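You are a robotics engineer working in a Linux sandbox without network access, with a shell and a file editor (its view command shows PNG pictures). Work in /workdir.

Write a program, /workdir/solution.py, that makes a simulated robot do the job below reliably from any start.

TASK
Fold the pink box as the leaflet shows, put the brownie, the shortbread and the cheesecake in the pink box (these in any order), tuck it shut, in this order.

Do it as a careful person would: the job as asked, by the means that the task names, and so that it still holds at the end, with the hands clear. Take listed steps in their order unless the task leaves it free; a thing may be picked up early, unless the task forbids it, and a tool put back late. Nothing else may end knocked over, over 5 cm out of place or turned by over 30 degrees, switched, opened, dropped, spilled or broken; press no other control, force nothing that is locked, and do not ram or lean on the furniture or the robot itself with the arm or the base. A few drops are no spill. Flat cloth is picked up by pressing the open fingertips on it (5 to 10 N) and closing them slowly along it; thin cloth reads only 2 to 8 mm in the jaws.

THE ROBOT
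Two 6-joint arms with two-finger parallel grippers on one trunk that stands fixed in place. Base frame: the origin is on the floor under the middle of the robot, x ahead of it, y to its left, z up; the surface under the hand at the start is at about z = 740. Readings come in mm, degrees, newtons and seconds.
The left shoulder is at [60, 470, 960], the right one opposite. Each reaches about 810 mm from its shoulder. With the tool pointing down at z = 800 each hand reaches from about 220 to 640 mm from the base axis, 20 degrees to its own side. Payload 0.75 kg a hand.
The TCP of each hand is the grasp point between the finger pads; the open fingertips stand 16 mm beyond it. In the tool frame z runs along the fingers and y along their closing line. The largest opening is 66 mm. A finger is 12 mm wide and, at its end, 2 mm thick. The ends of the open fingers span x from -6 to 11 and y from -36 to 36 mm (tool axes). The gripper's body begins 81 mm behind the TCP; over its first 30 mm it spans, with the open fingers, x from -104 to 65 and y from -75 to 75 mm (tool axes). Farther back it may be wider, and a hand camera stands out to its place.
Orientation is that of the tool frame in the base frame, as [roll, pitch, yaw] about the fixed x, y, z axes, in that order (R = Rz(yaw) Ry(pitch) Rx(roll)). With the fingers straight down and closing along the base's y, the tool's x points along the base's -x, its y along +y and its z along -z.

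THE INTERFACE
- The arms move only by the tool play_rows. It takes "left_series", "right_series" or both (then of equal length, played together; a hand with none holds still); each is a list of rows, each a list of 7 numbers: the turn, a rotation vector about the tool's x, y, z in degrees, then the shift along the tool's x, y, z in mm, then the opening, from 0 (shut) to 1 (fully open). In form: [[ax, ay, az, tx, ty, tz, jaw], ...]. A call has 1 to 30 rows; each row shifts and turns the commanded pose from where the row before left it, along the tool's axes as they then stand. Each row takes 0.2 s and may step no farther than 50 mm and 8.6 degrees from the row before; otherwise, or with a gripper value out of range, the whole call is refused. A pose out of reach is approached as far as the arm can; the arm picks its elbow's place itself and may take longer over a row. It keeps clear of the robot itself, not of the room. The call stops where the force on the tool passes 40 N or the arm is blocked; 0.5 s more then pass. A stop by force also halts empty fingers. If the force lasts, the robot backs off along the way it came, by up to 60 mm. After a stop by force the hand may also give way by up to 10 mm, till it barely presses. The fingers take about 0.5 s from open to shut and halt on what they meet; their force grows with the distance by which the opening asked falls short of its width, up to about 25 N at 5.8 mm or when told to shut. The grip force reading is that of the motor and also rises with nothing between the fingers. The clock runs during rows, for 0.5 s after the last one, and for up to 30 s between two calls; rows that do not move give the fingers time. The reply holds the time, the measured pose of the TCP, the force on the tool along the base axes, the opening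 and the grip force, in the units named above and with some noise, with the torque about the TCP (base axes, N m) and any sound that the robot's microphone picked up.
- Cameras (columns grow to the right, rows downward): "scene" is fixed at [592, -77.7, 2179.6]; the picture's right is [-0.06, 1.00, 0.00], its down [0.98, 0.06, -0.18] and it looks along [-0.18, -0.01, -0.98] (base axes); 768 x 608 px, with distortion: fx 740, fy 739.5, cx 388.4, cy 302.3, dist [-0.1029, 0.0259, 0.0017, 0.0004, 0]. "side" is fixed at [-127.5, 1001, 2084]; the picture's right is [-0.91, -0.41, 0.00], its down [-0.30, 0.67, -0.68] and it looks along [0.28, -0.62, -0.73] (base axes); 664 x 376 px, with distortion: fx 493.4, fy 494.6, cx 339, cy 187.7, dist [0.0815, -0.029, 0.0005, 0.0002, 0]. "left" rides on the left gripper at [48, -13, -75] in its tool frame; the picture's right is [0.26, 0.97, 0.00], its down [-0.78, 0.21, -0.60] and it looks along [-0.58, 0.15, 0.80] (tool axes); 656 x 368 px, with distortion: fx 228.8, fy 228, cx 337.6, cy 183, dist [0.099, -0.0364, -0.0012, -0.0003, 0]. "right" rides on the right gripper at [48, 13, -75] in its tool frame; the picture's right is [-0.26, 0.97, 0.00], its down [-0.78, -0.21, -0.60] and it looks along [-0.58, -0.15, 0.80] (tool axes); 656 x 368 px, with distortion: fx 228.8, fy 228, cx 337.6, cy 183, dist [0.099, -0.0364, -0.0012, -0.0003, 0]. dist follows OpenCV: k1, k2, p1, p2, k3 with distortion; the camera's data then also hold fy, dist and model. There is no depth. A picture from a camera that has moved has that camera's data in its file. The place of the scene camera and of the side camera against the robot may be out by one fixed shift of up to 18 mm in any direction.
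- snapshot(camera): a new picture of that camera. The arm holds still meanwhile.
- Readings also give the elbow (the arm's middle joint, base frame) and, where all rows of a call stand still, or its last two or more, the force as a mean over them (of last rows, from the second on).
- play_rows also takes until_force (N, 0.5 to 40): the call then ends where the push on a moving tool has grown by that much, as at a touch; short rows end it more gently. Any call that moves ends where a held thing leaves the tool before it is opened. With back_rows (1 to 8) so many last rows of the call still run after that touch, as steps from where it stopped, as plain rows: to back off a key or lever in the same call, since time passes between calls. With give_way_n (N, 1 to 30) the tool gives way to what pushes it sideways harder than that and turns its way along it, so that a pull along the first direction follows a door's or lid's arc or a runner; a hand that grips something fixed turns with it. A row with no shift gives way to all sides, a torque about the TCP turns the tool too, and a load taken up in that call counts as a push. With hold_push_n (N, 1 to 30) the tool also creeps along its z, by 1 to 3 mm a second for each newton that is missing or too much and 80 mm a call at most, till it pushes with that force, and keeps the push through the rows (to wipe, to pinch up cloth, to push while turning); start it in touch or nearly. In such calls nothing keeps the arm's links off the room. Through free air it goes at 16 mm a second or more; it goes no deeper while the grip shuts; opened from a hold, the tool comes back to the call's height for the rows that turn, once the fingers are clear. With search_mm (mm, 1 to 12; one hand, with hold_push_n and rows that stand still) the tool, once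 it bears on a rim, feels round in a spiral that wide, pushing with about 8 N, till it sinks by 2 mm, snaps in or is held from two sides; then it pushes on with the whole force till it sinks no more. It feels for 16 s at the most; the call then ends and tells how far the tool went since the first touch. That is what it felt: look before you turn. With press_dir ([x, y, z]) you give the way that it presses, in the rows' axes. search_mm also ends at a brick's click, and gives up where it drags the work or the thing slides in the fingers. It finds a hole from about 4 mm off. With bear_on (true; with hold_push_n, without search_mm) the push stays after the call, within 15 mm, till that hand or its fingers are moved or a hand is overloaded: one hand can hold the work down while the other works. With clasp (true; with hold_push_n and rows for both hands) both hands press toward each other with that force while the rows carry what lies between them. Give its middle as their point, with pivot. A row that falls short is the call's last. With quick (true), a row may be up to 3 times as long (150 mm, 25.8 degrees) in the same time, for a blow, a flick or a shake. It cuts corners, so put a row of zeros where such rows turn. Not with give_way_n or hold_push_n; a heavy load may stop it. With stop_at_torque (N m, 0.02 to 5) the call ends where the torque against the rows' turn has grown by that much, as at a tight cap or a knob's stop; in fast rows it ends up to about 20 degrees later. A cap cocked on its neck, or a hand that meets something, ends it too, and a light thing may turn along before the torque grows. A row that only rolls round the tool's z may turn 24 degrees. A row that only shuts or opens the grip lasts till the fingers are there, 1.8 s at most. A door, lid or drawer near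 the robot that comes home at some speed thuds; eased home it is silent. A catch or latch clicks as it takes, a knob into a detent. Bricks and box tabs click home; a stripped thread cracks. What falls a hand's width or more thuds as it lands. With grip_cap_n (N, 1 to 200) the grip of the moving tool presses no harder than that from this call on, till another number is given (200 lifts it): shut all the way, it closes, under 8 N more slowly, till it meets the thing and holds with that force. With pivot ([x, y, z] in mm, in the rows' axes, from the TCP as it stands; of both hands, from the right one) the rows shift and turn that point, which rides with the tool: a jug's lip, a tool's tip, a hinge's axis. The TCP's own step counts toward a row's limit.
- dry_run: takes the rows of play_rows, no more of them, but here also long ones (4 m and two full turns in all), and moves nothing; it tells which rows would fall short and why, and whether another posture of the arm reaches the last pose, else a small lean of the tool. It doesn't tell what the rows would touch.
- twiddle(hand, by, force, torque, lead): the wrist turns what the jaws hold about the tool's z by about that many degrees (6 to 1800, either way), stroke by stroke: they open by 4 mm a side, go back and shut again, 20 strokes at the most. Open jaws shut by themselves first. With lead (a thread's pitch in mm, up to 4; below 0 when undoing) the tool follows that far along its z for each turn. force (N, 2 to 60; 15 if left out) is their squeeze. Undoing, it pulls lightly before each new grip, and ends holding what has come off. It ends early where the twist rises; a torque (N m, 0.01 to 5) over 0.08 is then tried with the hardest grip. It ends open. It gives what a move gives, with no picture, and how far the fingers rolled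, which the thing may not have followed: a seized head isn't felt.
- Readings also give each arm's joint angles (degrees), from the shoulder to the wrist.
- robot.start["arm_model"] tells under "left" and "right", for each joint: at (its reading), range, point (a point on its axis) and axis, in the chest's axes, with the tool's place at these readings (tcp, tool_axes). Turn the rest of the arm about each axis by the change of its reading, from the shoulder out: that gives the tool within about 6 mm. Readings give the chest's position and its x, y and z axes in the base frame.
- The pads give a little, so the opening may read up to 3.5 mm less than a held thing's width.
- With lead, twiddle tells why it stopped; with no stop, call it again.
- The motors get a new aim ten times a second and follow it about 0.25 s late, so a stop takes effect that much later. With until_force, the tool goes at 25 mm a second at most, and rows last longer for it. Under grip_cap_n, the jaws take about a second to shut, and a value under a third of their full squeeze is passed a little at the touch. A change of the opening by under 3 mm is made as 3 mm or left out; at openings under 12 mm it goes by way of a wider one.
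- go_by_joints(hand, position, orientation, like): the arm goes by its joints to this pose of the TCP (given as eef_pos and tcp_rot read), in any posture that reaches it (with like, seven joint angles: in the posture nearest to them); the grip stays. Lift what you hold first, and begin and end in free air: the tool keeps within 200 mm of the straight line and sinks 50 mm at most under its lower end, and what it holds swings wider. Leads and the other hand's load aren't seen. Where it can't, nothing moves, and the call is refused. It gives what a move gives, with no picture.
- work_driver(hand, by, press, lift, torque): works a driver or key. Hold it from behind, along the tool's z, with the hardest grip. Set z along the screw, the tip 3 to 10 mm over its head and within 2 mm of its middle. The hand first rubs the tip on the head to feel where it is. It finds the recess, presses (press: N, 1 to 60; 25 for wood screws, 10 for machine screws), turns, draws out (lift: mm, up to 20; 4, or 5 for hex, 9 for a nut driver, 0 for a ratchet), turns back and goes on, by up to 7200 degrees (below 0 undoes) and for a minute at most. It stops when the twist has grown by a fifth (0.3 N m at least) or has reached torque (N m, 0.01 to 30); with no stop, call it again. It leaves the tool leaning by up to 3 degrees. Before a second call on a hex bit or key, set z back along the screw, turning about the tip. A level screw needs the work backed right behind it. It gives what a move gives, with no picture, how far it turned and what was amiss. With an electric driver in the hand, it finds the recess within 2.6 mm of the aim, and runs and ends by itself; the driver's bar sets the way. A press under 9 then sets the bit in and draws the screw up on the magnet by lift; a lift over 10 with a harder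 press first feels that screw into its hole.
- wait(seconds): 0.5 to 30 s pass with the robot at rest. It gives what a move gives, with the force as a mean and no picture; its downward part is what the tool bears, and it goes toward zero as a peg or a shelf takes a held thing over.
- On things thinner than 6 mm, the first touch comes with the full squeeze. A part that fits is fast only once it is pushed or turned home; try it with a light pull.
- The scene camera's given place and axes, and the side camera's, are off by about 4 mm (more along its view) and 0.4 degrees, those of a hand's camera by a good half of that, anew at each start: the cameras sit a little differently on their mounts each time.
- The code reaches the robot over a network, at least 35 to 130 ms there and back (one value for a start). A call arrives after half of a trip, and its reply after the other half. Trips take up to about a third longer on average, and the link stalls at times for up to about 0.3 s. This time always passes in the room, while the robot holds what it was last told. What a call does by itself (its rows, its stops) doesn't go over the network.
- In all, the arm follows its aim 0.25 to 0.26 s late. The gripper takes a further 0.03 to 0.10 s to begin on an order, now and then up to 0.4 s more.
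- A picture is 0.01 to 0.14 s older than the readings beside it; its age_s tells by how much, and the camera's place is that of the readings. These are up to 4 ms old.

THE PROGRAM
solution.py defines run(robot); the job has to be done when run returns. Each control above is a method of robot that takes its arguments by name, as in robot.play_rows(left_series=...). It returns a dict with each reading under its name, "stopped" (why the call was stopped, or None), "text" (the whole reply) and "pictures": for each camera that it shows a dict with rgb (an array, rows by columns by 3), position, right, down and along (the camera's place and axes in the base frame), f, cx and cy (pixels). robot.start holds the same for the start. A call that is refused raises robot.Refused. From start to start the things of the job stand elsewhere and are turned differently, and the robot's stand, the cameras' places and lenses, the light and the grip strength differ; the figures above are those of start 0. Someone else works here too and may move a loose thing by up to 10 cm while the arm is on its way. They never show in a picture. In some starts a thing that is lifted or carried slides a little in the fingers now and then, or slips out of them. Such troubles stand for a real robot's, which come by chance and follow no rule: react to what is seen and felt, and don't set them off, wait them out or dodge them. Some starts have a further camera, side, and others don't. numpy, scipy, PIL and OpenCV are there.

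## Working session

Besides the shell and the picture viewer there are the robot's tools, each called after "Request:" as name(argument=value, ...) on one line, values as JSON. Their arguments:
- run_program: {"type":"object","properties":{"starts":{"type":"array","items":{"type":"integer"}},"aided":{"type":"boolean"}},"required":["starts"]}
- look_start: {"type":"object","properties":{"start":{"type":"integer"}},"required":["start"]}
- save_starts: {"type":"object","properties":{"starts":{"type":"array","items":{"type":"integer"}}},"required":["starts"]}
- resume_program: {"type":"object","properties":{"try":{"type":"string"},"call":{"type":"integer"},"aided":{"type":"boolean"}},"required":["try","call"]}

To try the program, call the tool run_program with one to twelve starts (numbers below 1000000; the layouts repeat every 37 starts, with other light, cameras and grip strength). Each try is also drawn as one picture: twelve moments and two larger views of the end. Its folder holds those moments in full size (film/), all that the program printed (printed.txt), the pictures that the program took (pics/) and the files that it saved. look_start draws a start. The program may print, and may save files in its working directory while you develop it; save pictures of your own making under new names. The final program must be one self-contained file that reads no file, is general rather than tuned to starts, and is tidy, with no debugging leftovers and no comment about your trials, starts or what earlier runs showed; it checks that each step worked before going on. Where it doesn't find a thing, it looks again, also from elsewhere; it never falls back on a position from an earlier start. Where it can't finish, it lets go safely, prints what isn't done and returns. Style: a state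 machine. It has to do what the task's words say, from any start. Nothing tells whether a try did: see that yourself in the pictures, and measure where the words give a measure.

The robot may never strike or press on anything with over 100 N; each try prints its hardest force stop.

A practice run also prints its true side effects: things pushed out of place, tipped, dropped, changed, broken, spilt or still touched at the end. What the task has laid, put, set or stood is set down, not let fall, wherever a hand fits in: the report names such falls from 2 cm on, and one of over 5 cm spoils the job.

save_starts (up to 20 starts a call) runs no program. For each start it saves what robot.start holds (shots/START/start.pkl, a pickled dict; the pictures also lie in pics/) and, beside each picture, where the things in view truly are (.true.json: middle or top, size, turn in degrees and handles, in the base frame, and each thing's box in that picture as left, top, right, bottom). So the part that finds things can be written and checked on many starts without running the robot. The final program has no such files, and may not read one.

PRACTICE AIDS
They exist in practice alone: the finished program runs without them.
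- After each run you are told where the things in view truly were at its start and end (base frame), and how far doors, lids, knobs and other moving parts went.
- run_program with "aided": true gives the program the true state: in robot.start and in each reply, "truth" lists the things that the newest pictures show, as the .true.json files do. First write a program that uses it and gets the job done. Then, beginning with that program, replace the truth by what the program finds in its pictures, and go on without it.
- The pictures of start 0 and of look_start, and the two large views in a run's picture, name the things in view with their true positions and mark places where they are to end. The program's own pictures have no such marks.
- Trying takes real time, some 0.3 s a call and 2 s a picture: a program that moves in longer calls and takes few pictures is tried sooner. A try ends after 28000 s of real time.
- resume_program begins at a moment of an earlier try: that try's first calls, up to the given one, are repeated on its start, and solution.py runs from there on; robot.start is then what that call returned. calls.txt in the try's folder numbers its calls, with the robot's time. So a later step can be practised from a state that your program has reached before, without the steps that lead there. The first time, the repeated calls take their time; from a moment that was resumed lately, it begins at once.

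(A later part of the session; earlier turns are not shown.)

```bash
cd /workdir; cat dev/xf.py
```

```text
TN = {'far side':'LS','near side':'RS','front':'FW','rim':'WT','inner':'IW','back':'BW','lid':'LID','flap':'FL','far wing':'LW','near wing':'RW','far front ear':'lf','far back ear':'lb','near front ear':'rf','near back ear':'rb'}
def tang(name): return ang(TN[name]) or 0.
def tbox():
    t = [t for t in rb.truth if t['name'] == 'pink box'][0]
    return frame([*t['centre'][:2], 740], Rz(t['yaw']-90))
def lift_off(*arms, up=80):
    g.move({a: [a.goal, shifted(a.goal, [0, 0, 10])] for a in arms}, step=7)
    g.move({a: [shifted(a.goal, [0, 0, up])] for a in arms})
class Crease:
    def __init__(s, name, along, ls, beta, w=None, roll=8):
        p = PANELS[name]; s.name = name; s.n = -p.out; s.w = w or ((p.outline-p.pivot[:2])@p.out[:2]).max()
        s.h = p.pivot*[1, 1, 0]+along*np.array([abs(s.n[1]), abs(s.n[0]), 0]); s.ls = ls; s.beta = beta; s.roll = roll
        s.looks = heading(s.n)-90*ls
    def pose(s, d, z, jaw=1.): return B @ hand(s.h-s.n*d+Z*z, s.looks, s.beta, s.roll*s.ls, -s.ls*33*jaw)
    def force(s, a, rad, tan): return B[:3, :3] @ (s.n*(rad*cos(a)+tan*sin(a))+Z*(-rad*sin(a)+tan*cos(a)))
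    def edge(s, a, rad=5., tan=2.): return (s.pose(s.w*cos(a), s.w*sin(a)), 1, s.force(a, rad, tan))
    def arc(s, a, r, tan=3.5, jaw=1.): return (s.pose(r*cos(a)+1.5*sin(a), 1.5+r*sin(a), jaw), jaw, s.force(a, 0, tan))
    def at(s, arm):
        p = apply(inv(B)@arm.pose, [np.interp(s.beta, (-4, 4), CHISEL), -s.ls*arm.width/2, 0])-s.h
        return np.array([-p@s.n, p[2]])
def retruth(pic=True):
    global B
    if pic: g.picture("scene")
    if type(rb._r).__name__ == "M" and "B" in globals(): return
    T = {t['name']: t for t in rb.truth}; t = T['pink box']; c = np.array(t['centre'][:2], float); a = t['yaw']-90
    if 'pink box lid' in T and abs(T['pink box lid'].get('now', 0)) < 2 and abs(T.get('pink box back wall', {}).get('now', 0)) < 2: a = a+wrap(heading(c-T['pink box lid']['centre'][:2])-a)/2
    B = frame([c[0]+1.5, c[1]-.5, 740], Rz(a))
def std(x, y): return frame([x, y, 740], Rz(90))
def planar(T): return frame([T[0, 3], T[1, 3], 740], Rz(heading(T[:, 0])))
def hold(H, uv, looks, lean, to=None, force=22, z=3, jaw=1., up=70):
    global B
    h0 = hand([*uv, z], looks, lean); T = lambda h, B_: shifted(B_@h0, [0, 0, h]); tip = np.r_[CHISEL[1], 0, 0]
    g.travel({H: [(T(up, B), jaw), T(12, B)]})
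    g.move({H: [T(1, B), (T(0, B), jaw, (0, 0, -9))]}, step=4)
    def flat(): return frame(np.r_[apply(H.pose, tip)[:2], 740], Rz(heading(H.pose[:, 1])))
    rel = inv(flat())@B; aim = B
    if to is not None:
        aim = to
        for k in range(3):
            d = apply(to, [*uv, 0])-apply(B, [*uv, 0]); f = 4*d/max(norm(d), 10)-9*Z
            g.move({H: [(H.goal, jaw, f), (T(0, aim), jaw, f)]}, step=12, turn=2); B = flat()@rel
            e = untwist(inv(B)@to); print('  drag left', e[[0, 1, 5]], angles(rb.truth).split('|')[1], B[:2, 3])
            if norm(e[:2]) < 5 and abs(e[5]) < 1.5: break
            aim = to@inv(B)@aim
    g.move({H: [(T(0, B), jaw, (0, 0, -force))]}, step=4); B = flat()@rel
def prise(A, name, along, ls, beta, top=30, cap=12, press=25, bias=6., w=None, turn=4, inside=9, wait=0, soft=None):
    c = Crease(name, along, ls, beta, w); span = min(62, c.w+inside); j = span/66
    def P(roll, out=0., z=0.): return B @ hand(c.h-c.n*(c.w+out)+Z*z, c.looks, beta, roll*ls, -ls*span/2)
    def Q(roll, z=0.): return B @ hand(c.h+c.n*(span-c.w+3)+Z*(3+z), c.looks, beta, roll*ls, ls*span/2)
    g.travel({A: [(P(6, 8, 70), j), P(6, 8, 12)]})
    g.move({A: [P(6, 8, 1), (P(6, 8), j, (0, 0, -3)), (P(6, -3), j, c.force(0, 3, -3)), (Q(3.3), j, c.force(0, 3, -6)), (Q(3.3), j, c.force(0, 3, -press))]}, step=4)
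    f = c.force(0, bias, -press)
    g.move({A: [(Q(3.3), 0, f)]*3+[(Q(r), 0, f) for r in np.arange(3, -1, -.25)]}, step=50, grip_cap_n=cap); w0 = A.width
    if soft: g.move({A: [(Q(-10), max(0, w0-10)/66, f)]}, turn=turn)
    for t in np.arange(top, 15, -8)[::-1]:
        g.move({A: [(Q(-t), max(0, w0-10)/66, f)]}, turn=turn, grip_cap_n=soft or cap); print('%d: w %.1f %s F %s' % (t, A.width, (tang('rim'), tang(name)), (B[:3, :3].T@A.force).round()), end='; ')
    if wait: g.take(rb.wait(seconds=wait))
    print(name, 'prise w', w0, A.width, g.reply[A.name+'_gripper_force'], 'ang', tang(name), 'F', B[:3, :3].T@A.force)
    g.move({A: [(Q(-top), None, (0, 0, -6)), (Q(-top), 1, (0, 0, -3)), (Q(-top), 1, (0, 0, -3)), (Q(-top, 6), 1), Q(-top/2, 50)]}, step=12); rep('prised')
def push_over(A, name, along, ls, beta, top, a0=10., roll=10, pre=7., wait=10, log=True):
    c = Crease(name, along, ls, beta, roll=roll); w = c.w; phi = roll+6; r = w-13
    g.travel({A: [(c.pose(w+7, 70), 1.), c.pose(w+7, 12)]})
    g.move({A: [c.pose(w+7, 1), (c.pose(w-2, 1), 1, c.force(0, pre, 0))]}, step=4); print(' in', c.at(A), tang(name), end='; ')
    def pt(a):
        j = np.interp(a, (25, 60), (1, .5))
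        if a >= 90-phi: return c.arc(a, r, 4.5, j)
        m = min((w*sin(a)-1)/cos(phi), 13)
        return (c.pose(w*cos(a)-m*sin(phi)+1, w*sin(a)-m*cos(phi), j), j, c.force(a, np.interp(a, (20, 60), (pre, 2)), 3.2))
    way = [pt(a) for a in np.arange(a0+4, top+1, 4)]
    for part in ((way[:4], way[4:9], way[9:16], way[16:]) if log else (way,)):
        g.move({A: part}, step=10); print(c.at(A), tang(name), end='; ')
    g.take(rb.wait(seconds=wait)); print(' held', tang(name))
    g.move({A: [c.arc(a, r, 0, .5) for a in range(int(top)-10, 60, -10)]+[c.pose(18, 70, .5)]}, step=14); rep('rest')
def swing(a, T, A=None):
    q0, q1 = a.ik(a.goal if A is None else A), a.ik(T); n = int(abs(q1-q0).max()/6)+1
    return [a.fk(q0+(q1-q0)*t) for t in np.arange(1, n+1)/n]
def home(*arms):
    g.travel({a: swing(a, tool([330, -250*a.side, 900], 0)) for a in arms})
def on_panel(p, down, flip, beta=0.):
    """Fingertips at p of the flat blank, pointing along `down`, closing across the card."""
    z = Rz(beta)@np.r_[down, 0.]; y = flip*Z
    return frame(np.r_[p, 1.5], np.stack([np.cross(y, z), y, z], 1))@frame((-4, 0, 0))
def ear(A, name, top=138, r=36, depth=22, wait=10):
    t = PANELS[name].out[0]; sd = -1 if 'far' in name else 1; side = PANELS[name].parent; wall = tang(side) or 85.; a0 = tang(name)
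    def P(a, flip, up=0.): return B@unfolded({side: wall, name: a})[name]@on_panel((t*(93.2+r), sd*(141-depth+up)), (0, -sd), *flip)
    room = {f: min(A.room(P(a, f, up)) for a in (a0, 45, 90, top) for up in (0, 70))-abs(f[1])/10 for f in [(k, b) for k in (1, -1) for b in (-16, -8, 0, 8, 16)]}; f = max(room, key=room.get); print('#', name, f, room[f])
    say = lambda: print('%s %s yaw %.1f w %.1f' % (tang(name), tang(side), heading(tbox()[:, 0]), A.width), end='; ')
    g.travel({A: [(T, .45) for T in swing(A, P(a0, f, 70))]+[P(a0, f, 30)]})
    g.move({A: [P(a0, f), (P(a0, f), 0)]}, step=10, rest=2, grip_cap_n=200); say()
    for lo, hi in ((a0, top+1),):
        g.move({A: [P(a, f) for a in np.arange(lo, hi, 6)]}, step=12)
    [g.take(rb.wait(seconds=min(wait, 30))) for _ in range(max(1, wait//30))]; say(); rest = .62*top-4
    g.move({A: [P(a, f) for a in np.arange(top-7, rest, -7)]+[P(rest, f), (P(rest, f), .35), P(rest, f), P(rest, f, 35), P(rest, f, 70)]}, step=14); rep('rest')
def scoop(*a, **k):
    global B
    scoop_(*a, **k)
    if k.get('to') is not None: B = k['to']
def scoop_(A, name, along, ls, beta, a0, rho=15, top=135, wait=10, span=44, lag=0., deep=24, to=None, fw=None, flat=None):
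    c = Crease(name, along, ls, beta); w = c.w if name != 'inner' else 48.9; phi = 90-rho; mv = [0]
    E = lambda a: np.array([cos(a), sin(a)])
    def edge(a):
        if fw is None: return w*E(a)+(0, 1.5)
        f = np.interp(a, (a0, top-lag), fw) if not mv[0] else fw[1]*np.interp(a, (0, top-lag, 170), (0, 1, 0)); return 51.1*E(f)+6.7*E((a+f)/2)+w*E(a)+(-57.8, 1.5)
    Bt = lambda a: between(B, B if to is None else to, max(mv[0], np.clip((a-phi)/(top-phi-15), 0, 1)))
    def H(p, a, y=0., B_=None): return (B if B_ is None else B_) @ hand(c.h-c.n*p[0]+Z*p[1], c.looks, beta, (90-a)*ls, -ls*y)
    def O(d, z, g_): return (H((d, z), phi, g_/2), g_/66)
    e = edge(a0)+1.5*E(a0-90); depth = min(deep, (e[1]-min(2.5, e[1]/3))/sin(phi)); d0, z0 = e-depth*E(phi)+(0, .5)
    def G(a, dz=0.): return H(edge(a-lag)-depth*E(a)+(0, dz), a, 0, Bt(a))
    say = lambda t: print(t, 'w', A.width, 'a', tang(name) if fw is None else [tang(n) for n in ('front', 'rim', 'inner')], end='; ')
    dn = (0, 0, -1.5*(z0 < 1)); out = e[0]+12
    g.travel({A: [(T, span/66) for T in swing(A, O(out, e[1]+35, span)[0])]+[O(out, 12+z0, span)]})
    g.move({A: [O(out, z0+.5, span), O(out-2, z0, span)+(dn,), O(d0-4, z0, span)+(dn,)]}, step=4); say('in')
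    g.move({A: [O(d0-4, z0, g_) for g_ in np.arange(span-4, 19, -4)]}, step=10, grip_cap_n=200)
    P0 = A.goal
    g.move({A: [(between(P0, G(phi), t), max(0, 20*(1-1.5*t))/66) for t in np.arange(.125, 1.01, .125)]}, step=10, rest=2); say('shut')
    g.move({A: [G(a) for a in np.arange(phi, top, 5)]+[G(top)]}, step=10); say('top'); mv[0] = 1
    if flat:
        Be = Bt(top); f1 = min(top, 133-.9*(flat-152)); g1 = max(12.5, 3+depth*sin(flat-f1))
        def Pz(a, f, g_, push=0.): return (H(edge(a)-depth*E(a)+1.5*E(a-90), f, g_/2, Be), g_/66, (0, 0, -push))
        g.move({A: [(Pz(top+4, top, 3)[0], 0, (0, 0, -6)), (Pz(top+8, top, 12.5)[0], 12.5/66, (0, 0, -6))]}, step=12, rest=2); say('open')
        g.move({A: [Pz(top+8+(flat-top-8)*t, top+(f1-top)*t, 12.5+(g1-12.5)*t, 6) for t in np.arange(0, 1.01, .125)]}, step=10); say('flat')
        g.take(rb.wait(seconds=wait)); say('held'); rest = .62*flat-4
        g.move({A: [(G(a), g1/66) for a in np.r_[np.arange(top, rest, -7), rest]]+[(G(rest), .4), G(rest), G(rest, 30), G(rest, 50)]}, step=14); rep('rest'); return
    g.take(rb.wait(seconds=wait)); say('held')
    rest = .62*(top-lag)-4+lag-(8 if fw else 0)
    g.move({A: [G(a) for a in np.arange(top-7, rest, -7)]+[G(rest), (G(rest), .4), G(rest), G(rest, 30), G(rest, 50)]}, step=14); rep('rest')
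def carry(A, name, along, ls, beta, to, a=None, deep=24):
    global B
    c = Crease(name, along, ls, beta); a = a or tang(name) or 82; r = c.w-deep
    def G(r): return B @ hand(c.h-c.n*r*cos(a)+Z*(1.5+r*sin(a)), c.looks, beta, (90-a)*ls)
    g.travel({A: [(G(r+70), .45), G(r)]})
    g.move({A: [(G(r), 0)]}, rest=2, grip_cap_n=200); w = A.width; B = to
    g.move({A: [G(r)]}, step=16, turn=3); g.settle(A)
    g.move({A: [(G(r), .4), G(r), G(r+40), G(r+70)]}, step=14); print('carried w', w, end=' ')
def fold(A, name, pr, sc, goal=78, to=None):
    if pr: prise(A, name, *pr); look(A)
    for k in range(3):
        a = tang(name) or 10
        if a > goal: break
        lag = np.interp(a, (8, 14, 25), (25, 15, 0))
        scoop(A, name, *sc, a, rho=np.interp(a, (45, 75), (15, 5)), top=140, lag=lag, wait=10 if a > 40 else 2, to=to); look(A)
def look(A): home(A); retruth()
E2 = lambda a: np.array([cos(a), sin(a)])
def sect(p, roll, y=0., v=68., beta=0., ls=-1):
    """Hand across the front; p = (u, z) of the finger that is y toward +u from the middle; roll > 0 leans the hand's top toward +u."""
    return B @ hand([p[0], v, p[1]], 180-90*ls, beta, roll*ls, -ls*y)
def fsay(t, A): print(t, where(A, (4, 0, 0))[[0, 2]], 'w', A.width, 'F', (B[:3, :3].T@A.force).round(), [tang(n) for n in ('front', 'rim', 'inner', 'near side', 'near front ear', 'far front ear')], angles(rb.truth).split('|')[1], end=';\n')
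def lift_front(A, top=50, beta=8, depth=22, abs_top=102):
    f0, t0 = tang('front'), tang('rim')+tang('inner')
    def G(f, a, up=0.): return sect(np.array([96.6, 1.5])+57.8*E2(f)+(48.9-depth+up)*E2(a), 90-a, beta=beta)
    g.travel({A: [(T, .45) for T in swing(A, G(f0, f0+t0, 60))]+[G(f0, f0+t0, 25)]})
    g.move({A: [G(f0, f0+t0), (G(f0, f0+t0), 0)]}, step=10, rest=2, grip_cap_n=200); fsay('grip', A)
    aa = lambda f: np.interp(f, (f0, top), (f0+t0, abs_top))
    g.move({A: [(G(f, aa(f)), 0, F(-3*sin(f), 0, 3*cos(f))) for f in np.arange(f0, top+1, 5)]}, step=10); fsay('lifted', A)
    g.take(rb.wait(seconds=4)); fr = .62*top-8
    g.move({A: [G(fr, fr+t0), (G(fr, fr+t0), .4), G(fr, fr+t0), G(fr, fr+t0, 45)]}, step=10); fsay('rest', A)
def lock_front(A, beta=10, rho=38):
    f0 = tang('front') or 20
    def Bp(f, r=46): return np.array([96.6, 1.5])+r*E2(f)+1.5*E2(f-90)
    def S(b, roll, g_, f=None): return (sect(b, roll, g_/2, beta=beta), g_/66, f)
    out = np.array([96.6+58*cos(f0)+12, max(1, 58*sin(f0)-16)])
    g.travel({A: [S(out+(15, 15), rho, 66)]})
    g.move({A: [S(out+(6, 0), rho, 66), S(Bp(f0-8), rho, 66)]}, step=8); fsay('under', A)
    for lo, hi in ((f0-3, 92),):
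        g.move({A: [S(Bp(f), rho, 66, F(-3*sin(f), 0, 3*cos(f))) for f in np.arange(lo, hi, 4)]}, step=8); fsay('up', A)
    def both(a, b, f=None):
        d = np.array(b, float)-a; return S(b, heading([d[0], -d[1]]), norm(d), f)
    g.move({A: [both((64, 78), (97.5, 48), F(-3, 0, 0))]*3}, step=8); fsay('over', A)
    g.move({A: [both((62, 58), (97.5, 44), F(-3, 0, -3))]}, step=5, turn=3); fsay('level', A)
    g.move({A: [both((64, 40), (98, 38), F(-2, 0, -6))]}, step=4, turn=3); fsay('down', A)
    g.move({A: [both((72, 28), (98.5, 28), F(-1, 0, -6))]}, step=2); fsay('down', A)
    g.move({A: [(sect((93.5, 26), 0, beta=beta), 0, F(0, 0, -2))]}, step=3, rest=6); fsay('shut', A)
def press_rim(A, H, beta=10):
    P = lambda z: B@hand([88, -70, z], 32, 40)
    g.move({H: [H.goal, shifted(H.goal, [0, 0, 10]), shifted(H.goal, [0, 0, 80]), (P(85), 0), P(68)]}); fsay('above', A)
    g.move({H: [P(58), (P(54), 0, (0, 0, -10))]}, step=3, rest=3); fsay('press', H); fsay('', A)
    g.move({H: [(P(52), 0, (0, 0, -22))]}, step=3, rest=8); fsay('press', H); fsay('', A)
    g.move({A: [(A.goal, 0)]}, rest=6, grip_cap_n=6); fsay('light', A)
    g.take(rb.wait(seconds=4)); fsay('held', H)
    g.move({A: [(A.goal, .4), A.goal]}, rest=3); fsay('open', A)
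    g.move({H: [P(56), P(64), P(100)]}, step=8); fsay('off', H)
    g.move({A: [sect((93.5, 90), 0, beta=beta)]}, step=10); fsay('free', A)
def raise_front(A, beta=2, rho=40, top=112, v=55.):
    w0, i0 = tang('rim'), tang('inner'); phi = 90-rho
    def on(f, w, i, r): return np.array([96.6, 1.5])+51.1*E2(f)+6.7*E2(f+w)+r*E2(f+w+i)+1.5*E2(f+w+i-90)
    def S(b, f=None): return (sect(b, rho, 33, v=v, beta=beta), 1., f)
    def tip(f):
        k = np.interp(f, (0, 10), (0, 5)); w, i = w0+k, i0+k; a = f+w+i
        if a < phi: e = on(f, w, i, 50); return e-min(14, (e[1]-.5)/sin(phi))*E2(phi)
        return on(f, w, i, np.interp(a, (phi, 90+w+i), (36, 16)))
    T = lambda a, n: F(-n*sin(a), 0, n*cos(a))
    e = on(0, w0, i0, 52)
    g.travel({A: [(P, 1.) for P in swing(A, S((e[0]+8, 60))[0])]+[S((e[0]+8, 15))]})
    g.move({A: [S((e[0]+8, 1)), S((e[0]+4, .5), (0, 0, -1.5)), S(tip(0)+(-2, 0), (0, 0, -1))]}, step=4); fsay('under', A)
    for lo, hi in ((3, 30), (30, 60), (60, 91)):
        g.move({A: [S(tip(f), T(f+w0+i0, 2)) for f in np.arange(lo, hi, 3)]}, step=8); fsay('up', A)
    for lo, hi in ((w0+10, 60), (60, top-i0)):
        g.move({A: [S(on(90, w, i0+3, 16), T(90+w+i0, 5)+F(-2*sin(w), 0, 0)) for w in np.arange(lo, hi, 5)]}, step=8, rest=2); fsay('over', A)
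    g.take(rb.wait(seconds=8)); fsay('held', A)
    g.move({A: [S(on(90, 60, i0, 16)), S(on(70, 50, i0, 16)), S(on(45, 50, i0, 16)+(8, 0))]}, step=8); fsay('back', A)

def bsect(p, roll, y=0., v=0., beta=0., ls=1):
    """Hand across the lid; p = (u, z) of the finger that is y toward -u from the middle; roll > 0 leans the hand's top toward -u."""
    return B @ hand([p[0], v, p[1]], -90*ls, beta, roll*ls, -ls*y)
def EB(a): return np.array([-cos(a), sin(a)])
def lidpt(b, l, r): return np.array([-96.6, 1.5])+51.1*EB(b)+r*EB(b+l)+1.5*EB(b+l-90)
def bsay(t, A): print(t, where(A, (4, 0, 0))[[0, 2]], 'w', A.width, 'F', (B[:3, :3].T@A.force).round(), [tang(n) for n in ('back', 'lid', 'flap', 'near wing', 'far wing', 'near back ear', 'far back ear')], angles(rb.truth).split('|')[1], end=';\n')
def grip_front(A, v=0., beta=10):
    g.travel({A: [(T, .5) for T in swing(A, sect((93.3, 100), 0, v=v, beta=beta))]+[sect((93.3, 65), 0, v=v, beta=beta)]})
    g.move({A: [sect((93.3, 30), 0, v=v, beta=beta), (sect((93.3, 30), 0, v=v, beta=beta), 0)]}, step=10, rest=3, grip_cap_n=200)
def lift_lid(A, top=42, beta=-8):
    fl = tang('flap')
    def G(b, r=21): return bsect(lidpt(b, 0, 183.3)-1.5*EB(b-90)+r*EB(b+fl), 90-b-fl, beta=beta)
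    g.travel({A: [(T, .45) for T in swing(A, G(0, 90))]+[G(0, 55)]})
    g.move({A: [G(0), (G(0), 0)]}, step=10, rest=2, grip_cap_n=200); bsay('grip', A)
    g.move({A: [G(b) for b in np.arange(0, top+1, 3)]}, step=14); bsay('lifted', A)
    g.take(rb.wait(seconds=6))
    g.move({A: [G(b) for b in np.arange(top, 14, -4)]+[(G(15), .5), G(15), G(15, 90)]}, step=14); bsay('rest', A)
def push_lid(A, b0, l0=0., beta=-8, rho=45, top=92):
    phi = 90-rho
    def tip(b): return lidpt(b, l0, 183.3)-20*EB(max(phi, b+l0))
    S = lambda p: (bsect(p, rho, 33, beta=beta), 1.)
    p0 = tip(b0); p0[1] = max(p0[1], 4)
    g.travel({A: [shifted(A.goal, [0, 0, 60])]}); g.travel({A: [(T, 1.) for T in swing(A, S(p0+(-46, 70))[0])]+[S(p0+(-46, 0))]})
    g.move({A: [S(p0)]}, step=10); bsay('under', A)
    for lo, hi in ((b0, 55), (55, top+1)):
        g.move({A: [S(tip(b)) for b in np.arange(lo, hi, 3)]}, step=14); bsay('up', A)
    return tip, S
def tback():
    T = {t['name']: t for t in rb.truth}
    if 'pink box back wall' in T: return T['pink box back wall']['now']
    if 'pink box lid' in T:
        p = np.array(T['pink box lid']['pivot'])-T['pink box']['centre']; return round(float(np.degrees(np.arcsin(np.clip(p[2]/51.1, -1, 1)))))
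def bsay(t, A): print(t, where(A, (4, 0, 0))[[0, 2]], 'w', A.width, 'F', (B[:3, :3].T@A.force).round(), tback(), [tang(n) for n in ('lid', 'flap', 'near wing', 'far wing', 'near back ear', 'far back ear')], angles(rb.truth).split('|')[1], end=';\n')
def raise_back(A, H, top=58, beta=-8, lean=10, jaw=.9):
    fl = tang('flap')
    def G(b, r=21): return bsect(lidpt(b, 0, 183.3)-1.5*EB(b-90)+r*EB(b+fl), 90-b-fl, beta=beta)
    P = lambda u, z: B@hand([u, 0, z], 180, lean)
    g.travel({A: [(T, .45) for T in swing(A, G(0, 90))]+[G(0, 55)], H: [(T, jaw) for T in swing(H, P(-145, 90))]})
    g.move({A: [G(0), (G(0), 0)]}, step=10, rest=2, grip_cap_n=200); bsay('grip', A)
    g.move({H: [P(-145, 9), P(-92, 9), P(-92, 4), (P(-92, 3), jaw, (0, 0, -15))]}, step=8, rest=2); bsay('ears', H)
    for lo, hi in ((0, 30), (30, top+1)):
        g.move({A: [(G(b), 0, F(-2*cos(b)+sin(b), 0, 2*sin(b)+cos(b))) for b in np.arange(lo, hi, 3)]}, step=14); bsay('lifted', A)
    g.take(rb.wait(seconds=10)); bsay('held', A)
    g.move({H: [H.goal, P(-92, 10), P(-84, 55), P(-60, 100)]}, step=10); bsay('out', H)
    r = .62*top-4
    g.move({A: [G(b) for b in np.arange(top, r, -4)]+[(G(r), .5), G(r), G(r, 90)]}, step=14); bsay('rest', A)
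def raise_back(A, H, top=66, tilt=28, lean=10, jaw=.9):
    w = tang('near wing')
    def G(b, up=0., f=None): return B@unfolded({'back': b, 'near wing': w})['near wing']@on_panel((-250, 108+up), (0, -1), f or flip, tilt)
    room = {f: min(A.room(G(b, 0, f)) for b in (0, 30, top)) for f in (1, -1)}; flip = -1; print('#', room, (inv(B)@G(0))[:3, 2])
    P = lambda u, z: B@hand([u, 0, z], 180, lean)
    g.travel({A: [(T, .45) for T in swing(A, G(0, 80))]+[G(0, 40)], H: [(T, jaw) for T in swing(H, P(-145, 90))]})
    g.move({A: [G(0), (G(0), 0)]}, step=10, rest=2, grip_cap_n=200); bsay('grip', A)
    g.move({H: [P(-145, 9), P(-92, 9), P(-92, 4), (P(-92, 3), jaw, (0, 0, -15))]}, step=8, rest=2); bsay('ears', H)
    for lo, hi in ((0, 30), (30, top+1)):
        g.move({A: [(G(b), 0, F(-2*cos(b)+sin(b), 0, 2*sin(b)+cos(b))) for b in np.arange(lo, hi, 3)]}, step=14); bsay('lifted', A)
    g.take(rb.wait(seconds=10)); bsay('held', A)
    g.move({H: [H.goal, P(-92, 10), P(-84, 55), P(-40, 80)]}, step=10); bsay('out', H)
    r = .62*top-4
    g.move({A: [G(b) for b in np.arange(top, r, -4)]+[(G(r), .5), G(r), G(r, 60)]}, step=14); bsay('rest', A)
def raise_back(A, H, top=45, tilt=25, lean=10, jaw=.9):
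    w = tang('near wing')
    def G(b, up=0., f=-1): return B@unfolded({'back': b, 'near wing': w})['near wing']@on_panel((-250, 108+up), (0, -1), f, tilt)
    P = lambda u, z: B@hand([u, 0, z], 180, lean)
    g.travel({A: [(T, .45) for T in swing(A, G(0, 80))]+[G(0, 40)], H: [(T, jaw) for T in swing(H, P(-145, 90))]})
    g.move({A: [G(0), (G(0), 0)]}, step=10, rest=2, grip_cap_n=200); bsay('grip', A)
    g.move({H: [P(-145, 9), P(-90, 9), P(-90, 4), (P(-90, 3), jaw, (0, 0, -15))]}, step=8, rest=2); bsay('ears', H)
    g.move({A: [(G(b), 0, F(-2*cos(b)+sin(b), 0, 2*sin(b)+cos(b))) for b in np.arange(0, top+1, 3)]}, step=14); bsay('lifted', A)
    g.take(rb.wait(seconds=8)); r = 14
    g.move({A: [G(b) for b in np.arange(top, r, -4)]+[(G(r), .5), G(r), G(r, 80)]}, step=14); g.picture('scene'); bsay('rest', A)
    tip, S = push_lid(A, tback()+tang('lid'), top=76)
    g.take(rb.wait(seconds=10)); bsay('held', A)
    g.move({A: [S(tip(b)) for b in np.arange(72, 24, -4)]+[S(tip(24)+(-35, 0))]}, step=14)
    g.move({H: [H.goal, P(-90, 10), P(-84, 55), P(-40, 90)]}, step=10); g.picture('scene'); bsay('out', A)
    grip_front(H)
    tip, S = push_lid(A, tback()+tang('lid'), top=98)
    g.take(rb.wait(seconds=10)); bsay('held', A)
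    g.move({A: [S(tip(b)) for b in np.arange(94, 36, -4)]+[S(tip(36)+(-35, 0))]}, step=14)
    g.move({H: [(H.goal, .5), H.goal, H.goal, shifted(H.goal, [0, 0, 70])]}, step=14); g.picture('scene'); bsay('free', A)
def tcake(name): return [t for t in rb.truth if t['name'] == name][0]
def load(A, name, uv, cap=4.5):
    t = tcake(name); c = np.r_[t['centre'][:2], 744.]; out = heading(c-A.shoulder); w = t['size'][1]
    yaw = out+wrap(t['yaw']-out, 90 if name == 'brownie' else 180)
    T = lambda z: tool(c+z*Z, yaw)@frame((-4, 0, 0))
    g.travel({A: [(P, 1.) for P in swing(A, T(80))]+[T(35)]}); g.settle(A)
    g.move({A: [T(0)]}, step=10); g.move({A: [(T(0), (w-7)/66)]}, rest=6, grip_cap_n=cap); print(name, 'w', A.width, g.reply[A.name+'_gripper_force'], end='; ')
    D = lambda z: B@tool([*uv, 7+z], 270)@frame((-4, 0, 0))
    g.move({A: [T(20), T(90)]+swing(A, D(90), T(90))+[D(25)]}, step=20); print('w', A.width, end='; ')
    g.move({A: [D(1), (D(0), None, (0, 0, -1))]}, step=6); j = (A.width+8)/66
    g.move({A: [(D(0), j), D(0), D(0), D(20), D(90)]}, step=12); g.picture('scene'); print(apply(inv(B), tcake(name)['centre']))
def raise_back(A, top=42, tilt=22):
    w = tang('near wing')
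    def G(b, up=0., f=-1): return B@unfolded({'back': b, 'near wing': w})['near wing']@on_panel((-250, 108+up), (0, -1), f, tilt)
    g.travel({A: [(T, .45) for T in swing(A, G(0, 80))]+[G(0, 40)]})
    g.move({A: [G(0), (G(0), 0)]}, step=10, rest=2, grip_cap_n=200); bsay('grip', A)
    g.move({A: [(G(b), 0, F(-2*cos(b)+sin(b), 0, 2*sin(b)+cos(b))) for b in np.arange(0, top+1, 3)]}, step=14); bsay('lifted', A)
    g.take(rb.wait(seconds=8)); r = 14
    g.move({A: [G(b) for b in np.arange(top, r, -4)]+[(G(r), .5), G(r), G(r, 80)]}, step=14); g.picture('scene'); bsay('rest', A)
    tip, S = push_lid(A, tback()+tang('lid'), top=96)
    g.take(rb.wait(seconds=10)); bsay('held', A)
    g.move({A: [S(tip(b)) for b in np.arange(92, 36, -4)]+[S(tip(36)+(-35, -15))]}, step=14); g.picture('scene'); bsay('rest', A)
def let_go(A): g.move({A: [(A.goal, .5), A.goal, A.goal, shifted(A.goal, [0, 0, 70])]}, step=14)
def shut_pose(b, l, beta=-8, r=160, f=None):
    j = np.interp(l, (0, 30), (1, 0))
    return (bsect(lidpt(b, l, r), np.interp(l, (10, 80), (45, 40)), 33*j, beta=beta), j, f)
def csay(t, A): g.picture('scene'); bsay(t, A)
def horn(p, g_, f=None, v=0., beta=10): return (sect(p, 46, -g_/2, v=v, beta=beta), g_/66, f)
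def straddle(A):
    g.travel({A: [(T, .6) for T in swing(A, horn((78, 110), 40)[0])]+[horn((78, 62), 40)]}); g.settle(A)
    g.move({A: [horn((78, 48), 40), horn((83, 47), 23, F(0, 0, -1.5))]}, step=4, rest=2); bsay('horn', A)
def stick(b, l, rho=46, beta=-8, back=(0, 0), f=None, deep=25):
    p = lidpt(b, l, 183.3)-deep*EB(max(116-rho, b+l))+back
    return (bsect(p, rho, -2, beta=beta), 0., f)
def crush(A, name, along, ls, beta, end=18, D=49, press=12, wait=10):
    c = Crease(name, along, ls, beta)
    def Q(roll, g_, z=0., f=0.): return (B @ hand(c.h+c.n*D+Z*(3+z), c.looks, beta, -roll*ls, ls*g_/2), g_/66, (0, 0, -f))
    say = lambda t: print(t, 'w', A.width, 'a', tang(name), 'F', (B[:3, :3].T@A.force).round(), end='; ')
    g.travel({A: [(T, 1.) for T in swing(A, Q(3, 66, 85)[0])]+[Q(3, 66, 14)]})
    g.move({A: [Q(3, 66, 1), Q(3, 66, 0, press)]}, step=4, grip_cap_n=200); say('pin')
    way = [Q(r, g_, 0, press) for r, g_ in ((12, 65), (20, 62), (26, 57), (30, 48), (30, 40), (30, 32), (30, 25), (30, end))]
    g.move({A: way}, turn=3, rest=3); say('down')
    g.take(rb.wait(seconds=wait)); say('held')
    g.move({A: way[-2:1:-1]+[Q(20, 66, 0, press), Q(12, 66), Q(12, 66, 10), Q(12, 66, 70)]}, step=12); rep('crushed')
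def lidxy(b, l, f, r):
    """Point of the flap's outer face, r from its crease."""
    return np.array([-96.6, 1.5])+51.1*EB(b)+183.3*EB(b+l)+r*EB(b+l+f)+1.5*EB(b+l+f-90)
def fstick(p, f=None, roll=45, beta=10): return (sect(p, roll, 2, v=0, beta=beta), 0., f)
def rstick(p, f=None, roll=30, beta=-8): return (bsect(p, roll, -2, beta=beta), 0., f)
def lower_lid(A, H):
    b0 = tback()+tang('lid')
    g.travel({H: [(T, 0.) for T in swing(H, fstick((125, 60))[0])]+[fstick((108, 30))]}); g.settle(H)
    g.move({H: [fstick((100, 28))]}, step=4)
    g.travel({A: [shifted(A.goal, [0, -30, 0])]}); g.travel({A: [(T, 0.) for T in swing(A, stick(b0, 0, back=(-30, 0))[0])]})
    g.move({A: [stick(b, 0) for b in np.arange(b0-2, 89, 3)]}, step=12); csay('up', A)
    S = lambda l: stick(88, l, rho=np.interp(l, (40, 80), (46, 40)))
    g.move({A: [S(l) for l in np.arange(0, 61, 2)]}, step=10); csay('l 60', A)
    g.move({H: [fstick((110, 32)), fstick((165, 70))]}, step=10)
    g.move({A: [S(l) for l in np.arange(60, 83, 2)]}, step=10); g.take(rb.wait(seconds=10)); csay('l 82', A)
    g.move({A: [S(l) for l in np.arange(80, 44, -3)]}, step=10); csay('off', A)
def tuck(A, H, r=25, top=110):
    b, l, f = tback(), tang('lid'), tang('flap')
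    g.travel({H: [(T, 0.) for T in swing(H, rstick((-150, 150))[0])]+[rstick((-125, 50))]}); g.settle(H)
    g.move({H: [rstick((-99, 43))]}, step=4); csay('braced', H); b = max(70, tback()); l = max(35, tang('lid'))
    p0 = lidxy(b, l, f, r)
    g.travel({A: [(T, 0.) for T in swing(A, fstick(p0+(25, 40))[0])]+[fstick(p0+(5, 10))]}); g.settle(A)
    way = [(np.interp(t, (0, .5), (b, 89)), l+(74-l)*t, f+(top-f)*t**1.5) for t in np.arange(0, 1.01, .1)]
    P = lambda b, l, f_: fstick(lidxy(b, l, f_, r), F(-.06*(f_-f), 0, 0))
    for part in (way[:4], way[4:8], way[8:], [(89, l_, top) for l_ in (76, 78, 80)], [(89, l_, top-3) for l_ in (81, 82)]):
        g.move({A: [P(*w) for w in part]}, step=6); csay('%s' % np.round(part[-1]), A)
    p = lidxy(89, 82, top-3, r)
    g.move({A: [fstick(p+(6, 0)), fstick(p+(30, 10)), fstick(p+(60, 50))]}, step=5); csay('L off', A)
def press_lid(A):
    P = lambda z, f=0: fstick((72, z), (0, 0, -f), roll=20)
    g.move({A: [P(130), P(95)]}); g.move({A: [P(58), P(54, 8)]}, step=4, rest=3); csay('pressed', A)
    g.take(rb.wait(seconds=10)); g.move({A: [P(60), P(110)]}, step=6); csay('off', A)
def corner(l, du=0., dz=0., f=None, beta=-8, z=43.):
    lo = np.array([-98.1+du, z+dz]); hinge = lidpt(90, l, 0); d = EB(90+l); c = np.array([-98.1, z])-hinge
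    s = c@d+np.sqrt((c@d)**2-c@c+66**2); up = hinge+s*d-np.array([-98.1, z])
    return (bsect(lo, min(50, heading(up)), 33, beta=beta), 1., f)
def tuck(A, H, r=25, top=110, l1=71):
    f = tang('flap') or 56
    g.travel({A: [(T, 0.) for T in swing(A, fstick((125, 60))[0])]+[fstick((108, 30))]}); g.settle(A)
    g.move({A: [fstick((100, 28))]}, step=4)
    g.travel({H: [(T, 1.) for T in swing(H, corner(0, -110, 45)[0])]+[corner(0, -85)]}); g.settle(H)
    g.move({H: [corner(0, -30)]}, step=8); csay('half', H)
    g.move({H: [corner(0)]}, step=6); csay('braced', H)
    g.move({H: [corner(l) for l in range(44, 59, 2)]}, step=6); csay('58', H)
    g.move({A: [fstick((110, 32)), fstick((165, 70))]}, step=10)
    g.move({H: [corner(l) for l in range(58, l1+1, 1)]}, step=6); csay('l1', H)
    p0 = lidxy(90, l1, f, r)
    g.travel({A: [fstick(p0+(45, 15)), fstick(p0+(10, 8))]}); g.settle(A)
    P = lambda l, f_: fstick(lidxy(90, l, f_, r), F(-.06*(f_-f), 0, 0))
    g.move({A: [P(l1, f_) for f_ in np.arange(f, top+1, 5)]}, step=4, rest=2); csay('flap', A)
    for ls in ((73, 74, 75, 76, 77), (78, 79, 80, 81, 82)):
        g.move({A: [P(l, top) for l in ls], H: [corner(l) for l in ls]}, step=10); csay('l %d' % ls[-1], A)
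    p = lidxy(90, 82, top, r)
    g.move({A: [fstick(p+(8, 0)), fstick(p+(30, 10)), fstick(p+(60, 50))]}, step=5); csay('L off', A)
```

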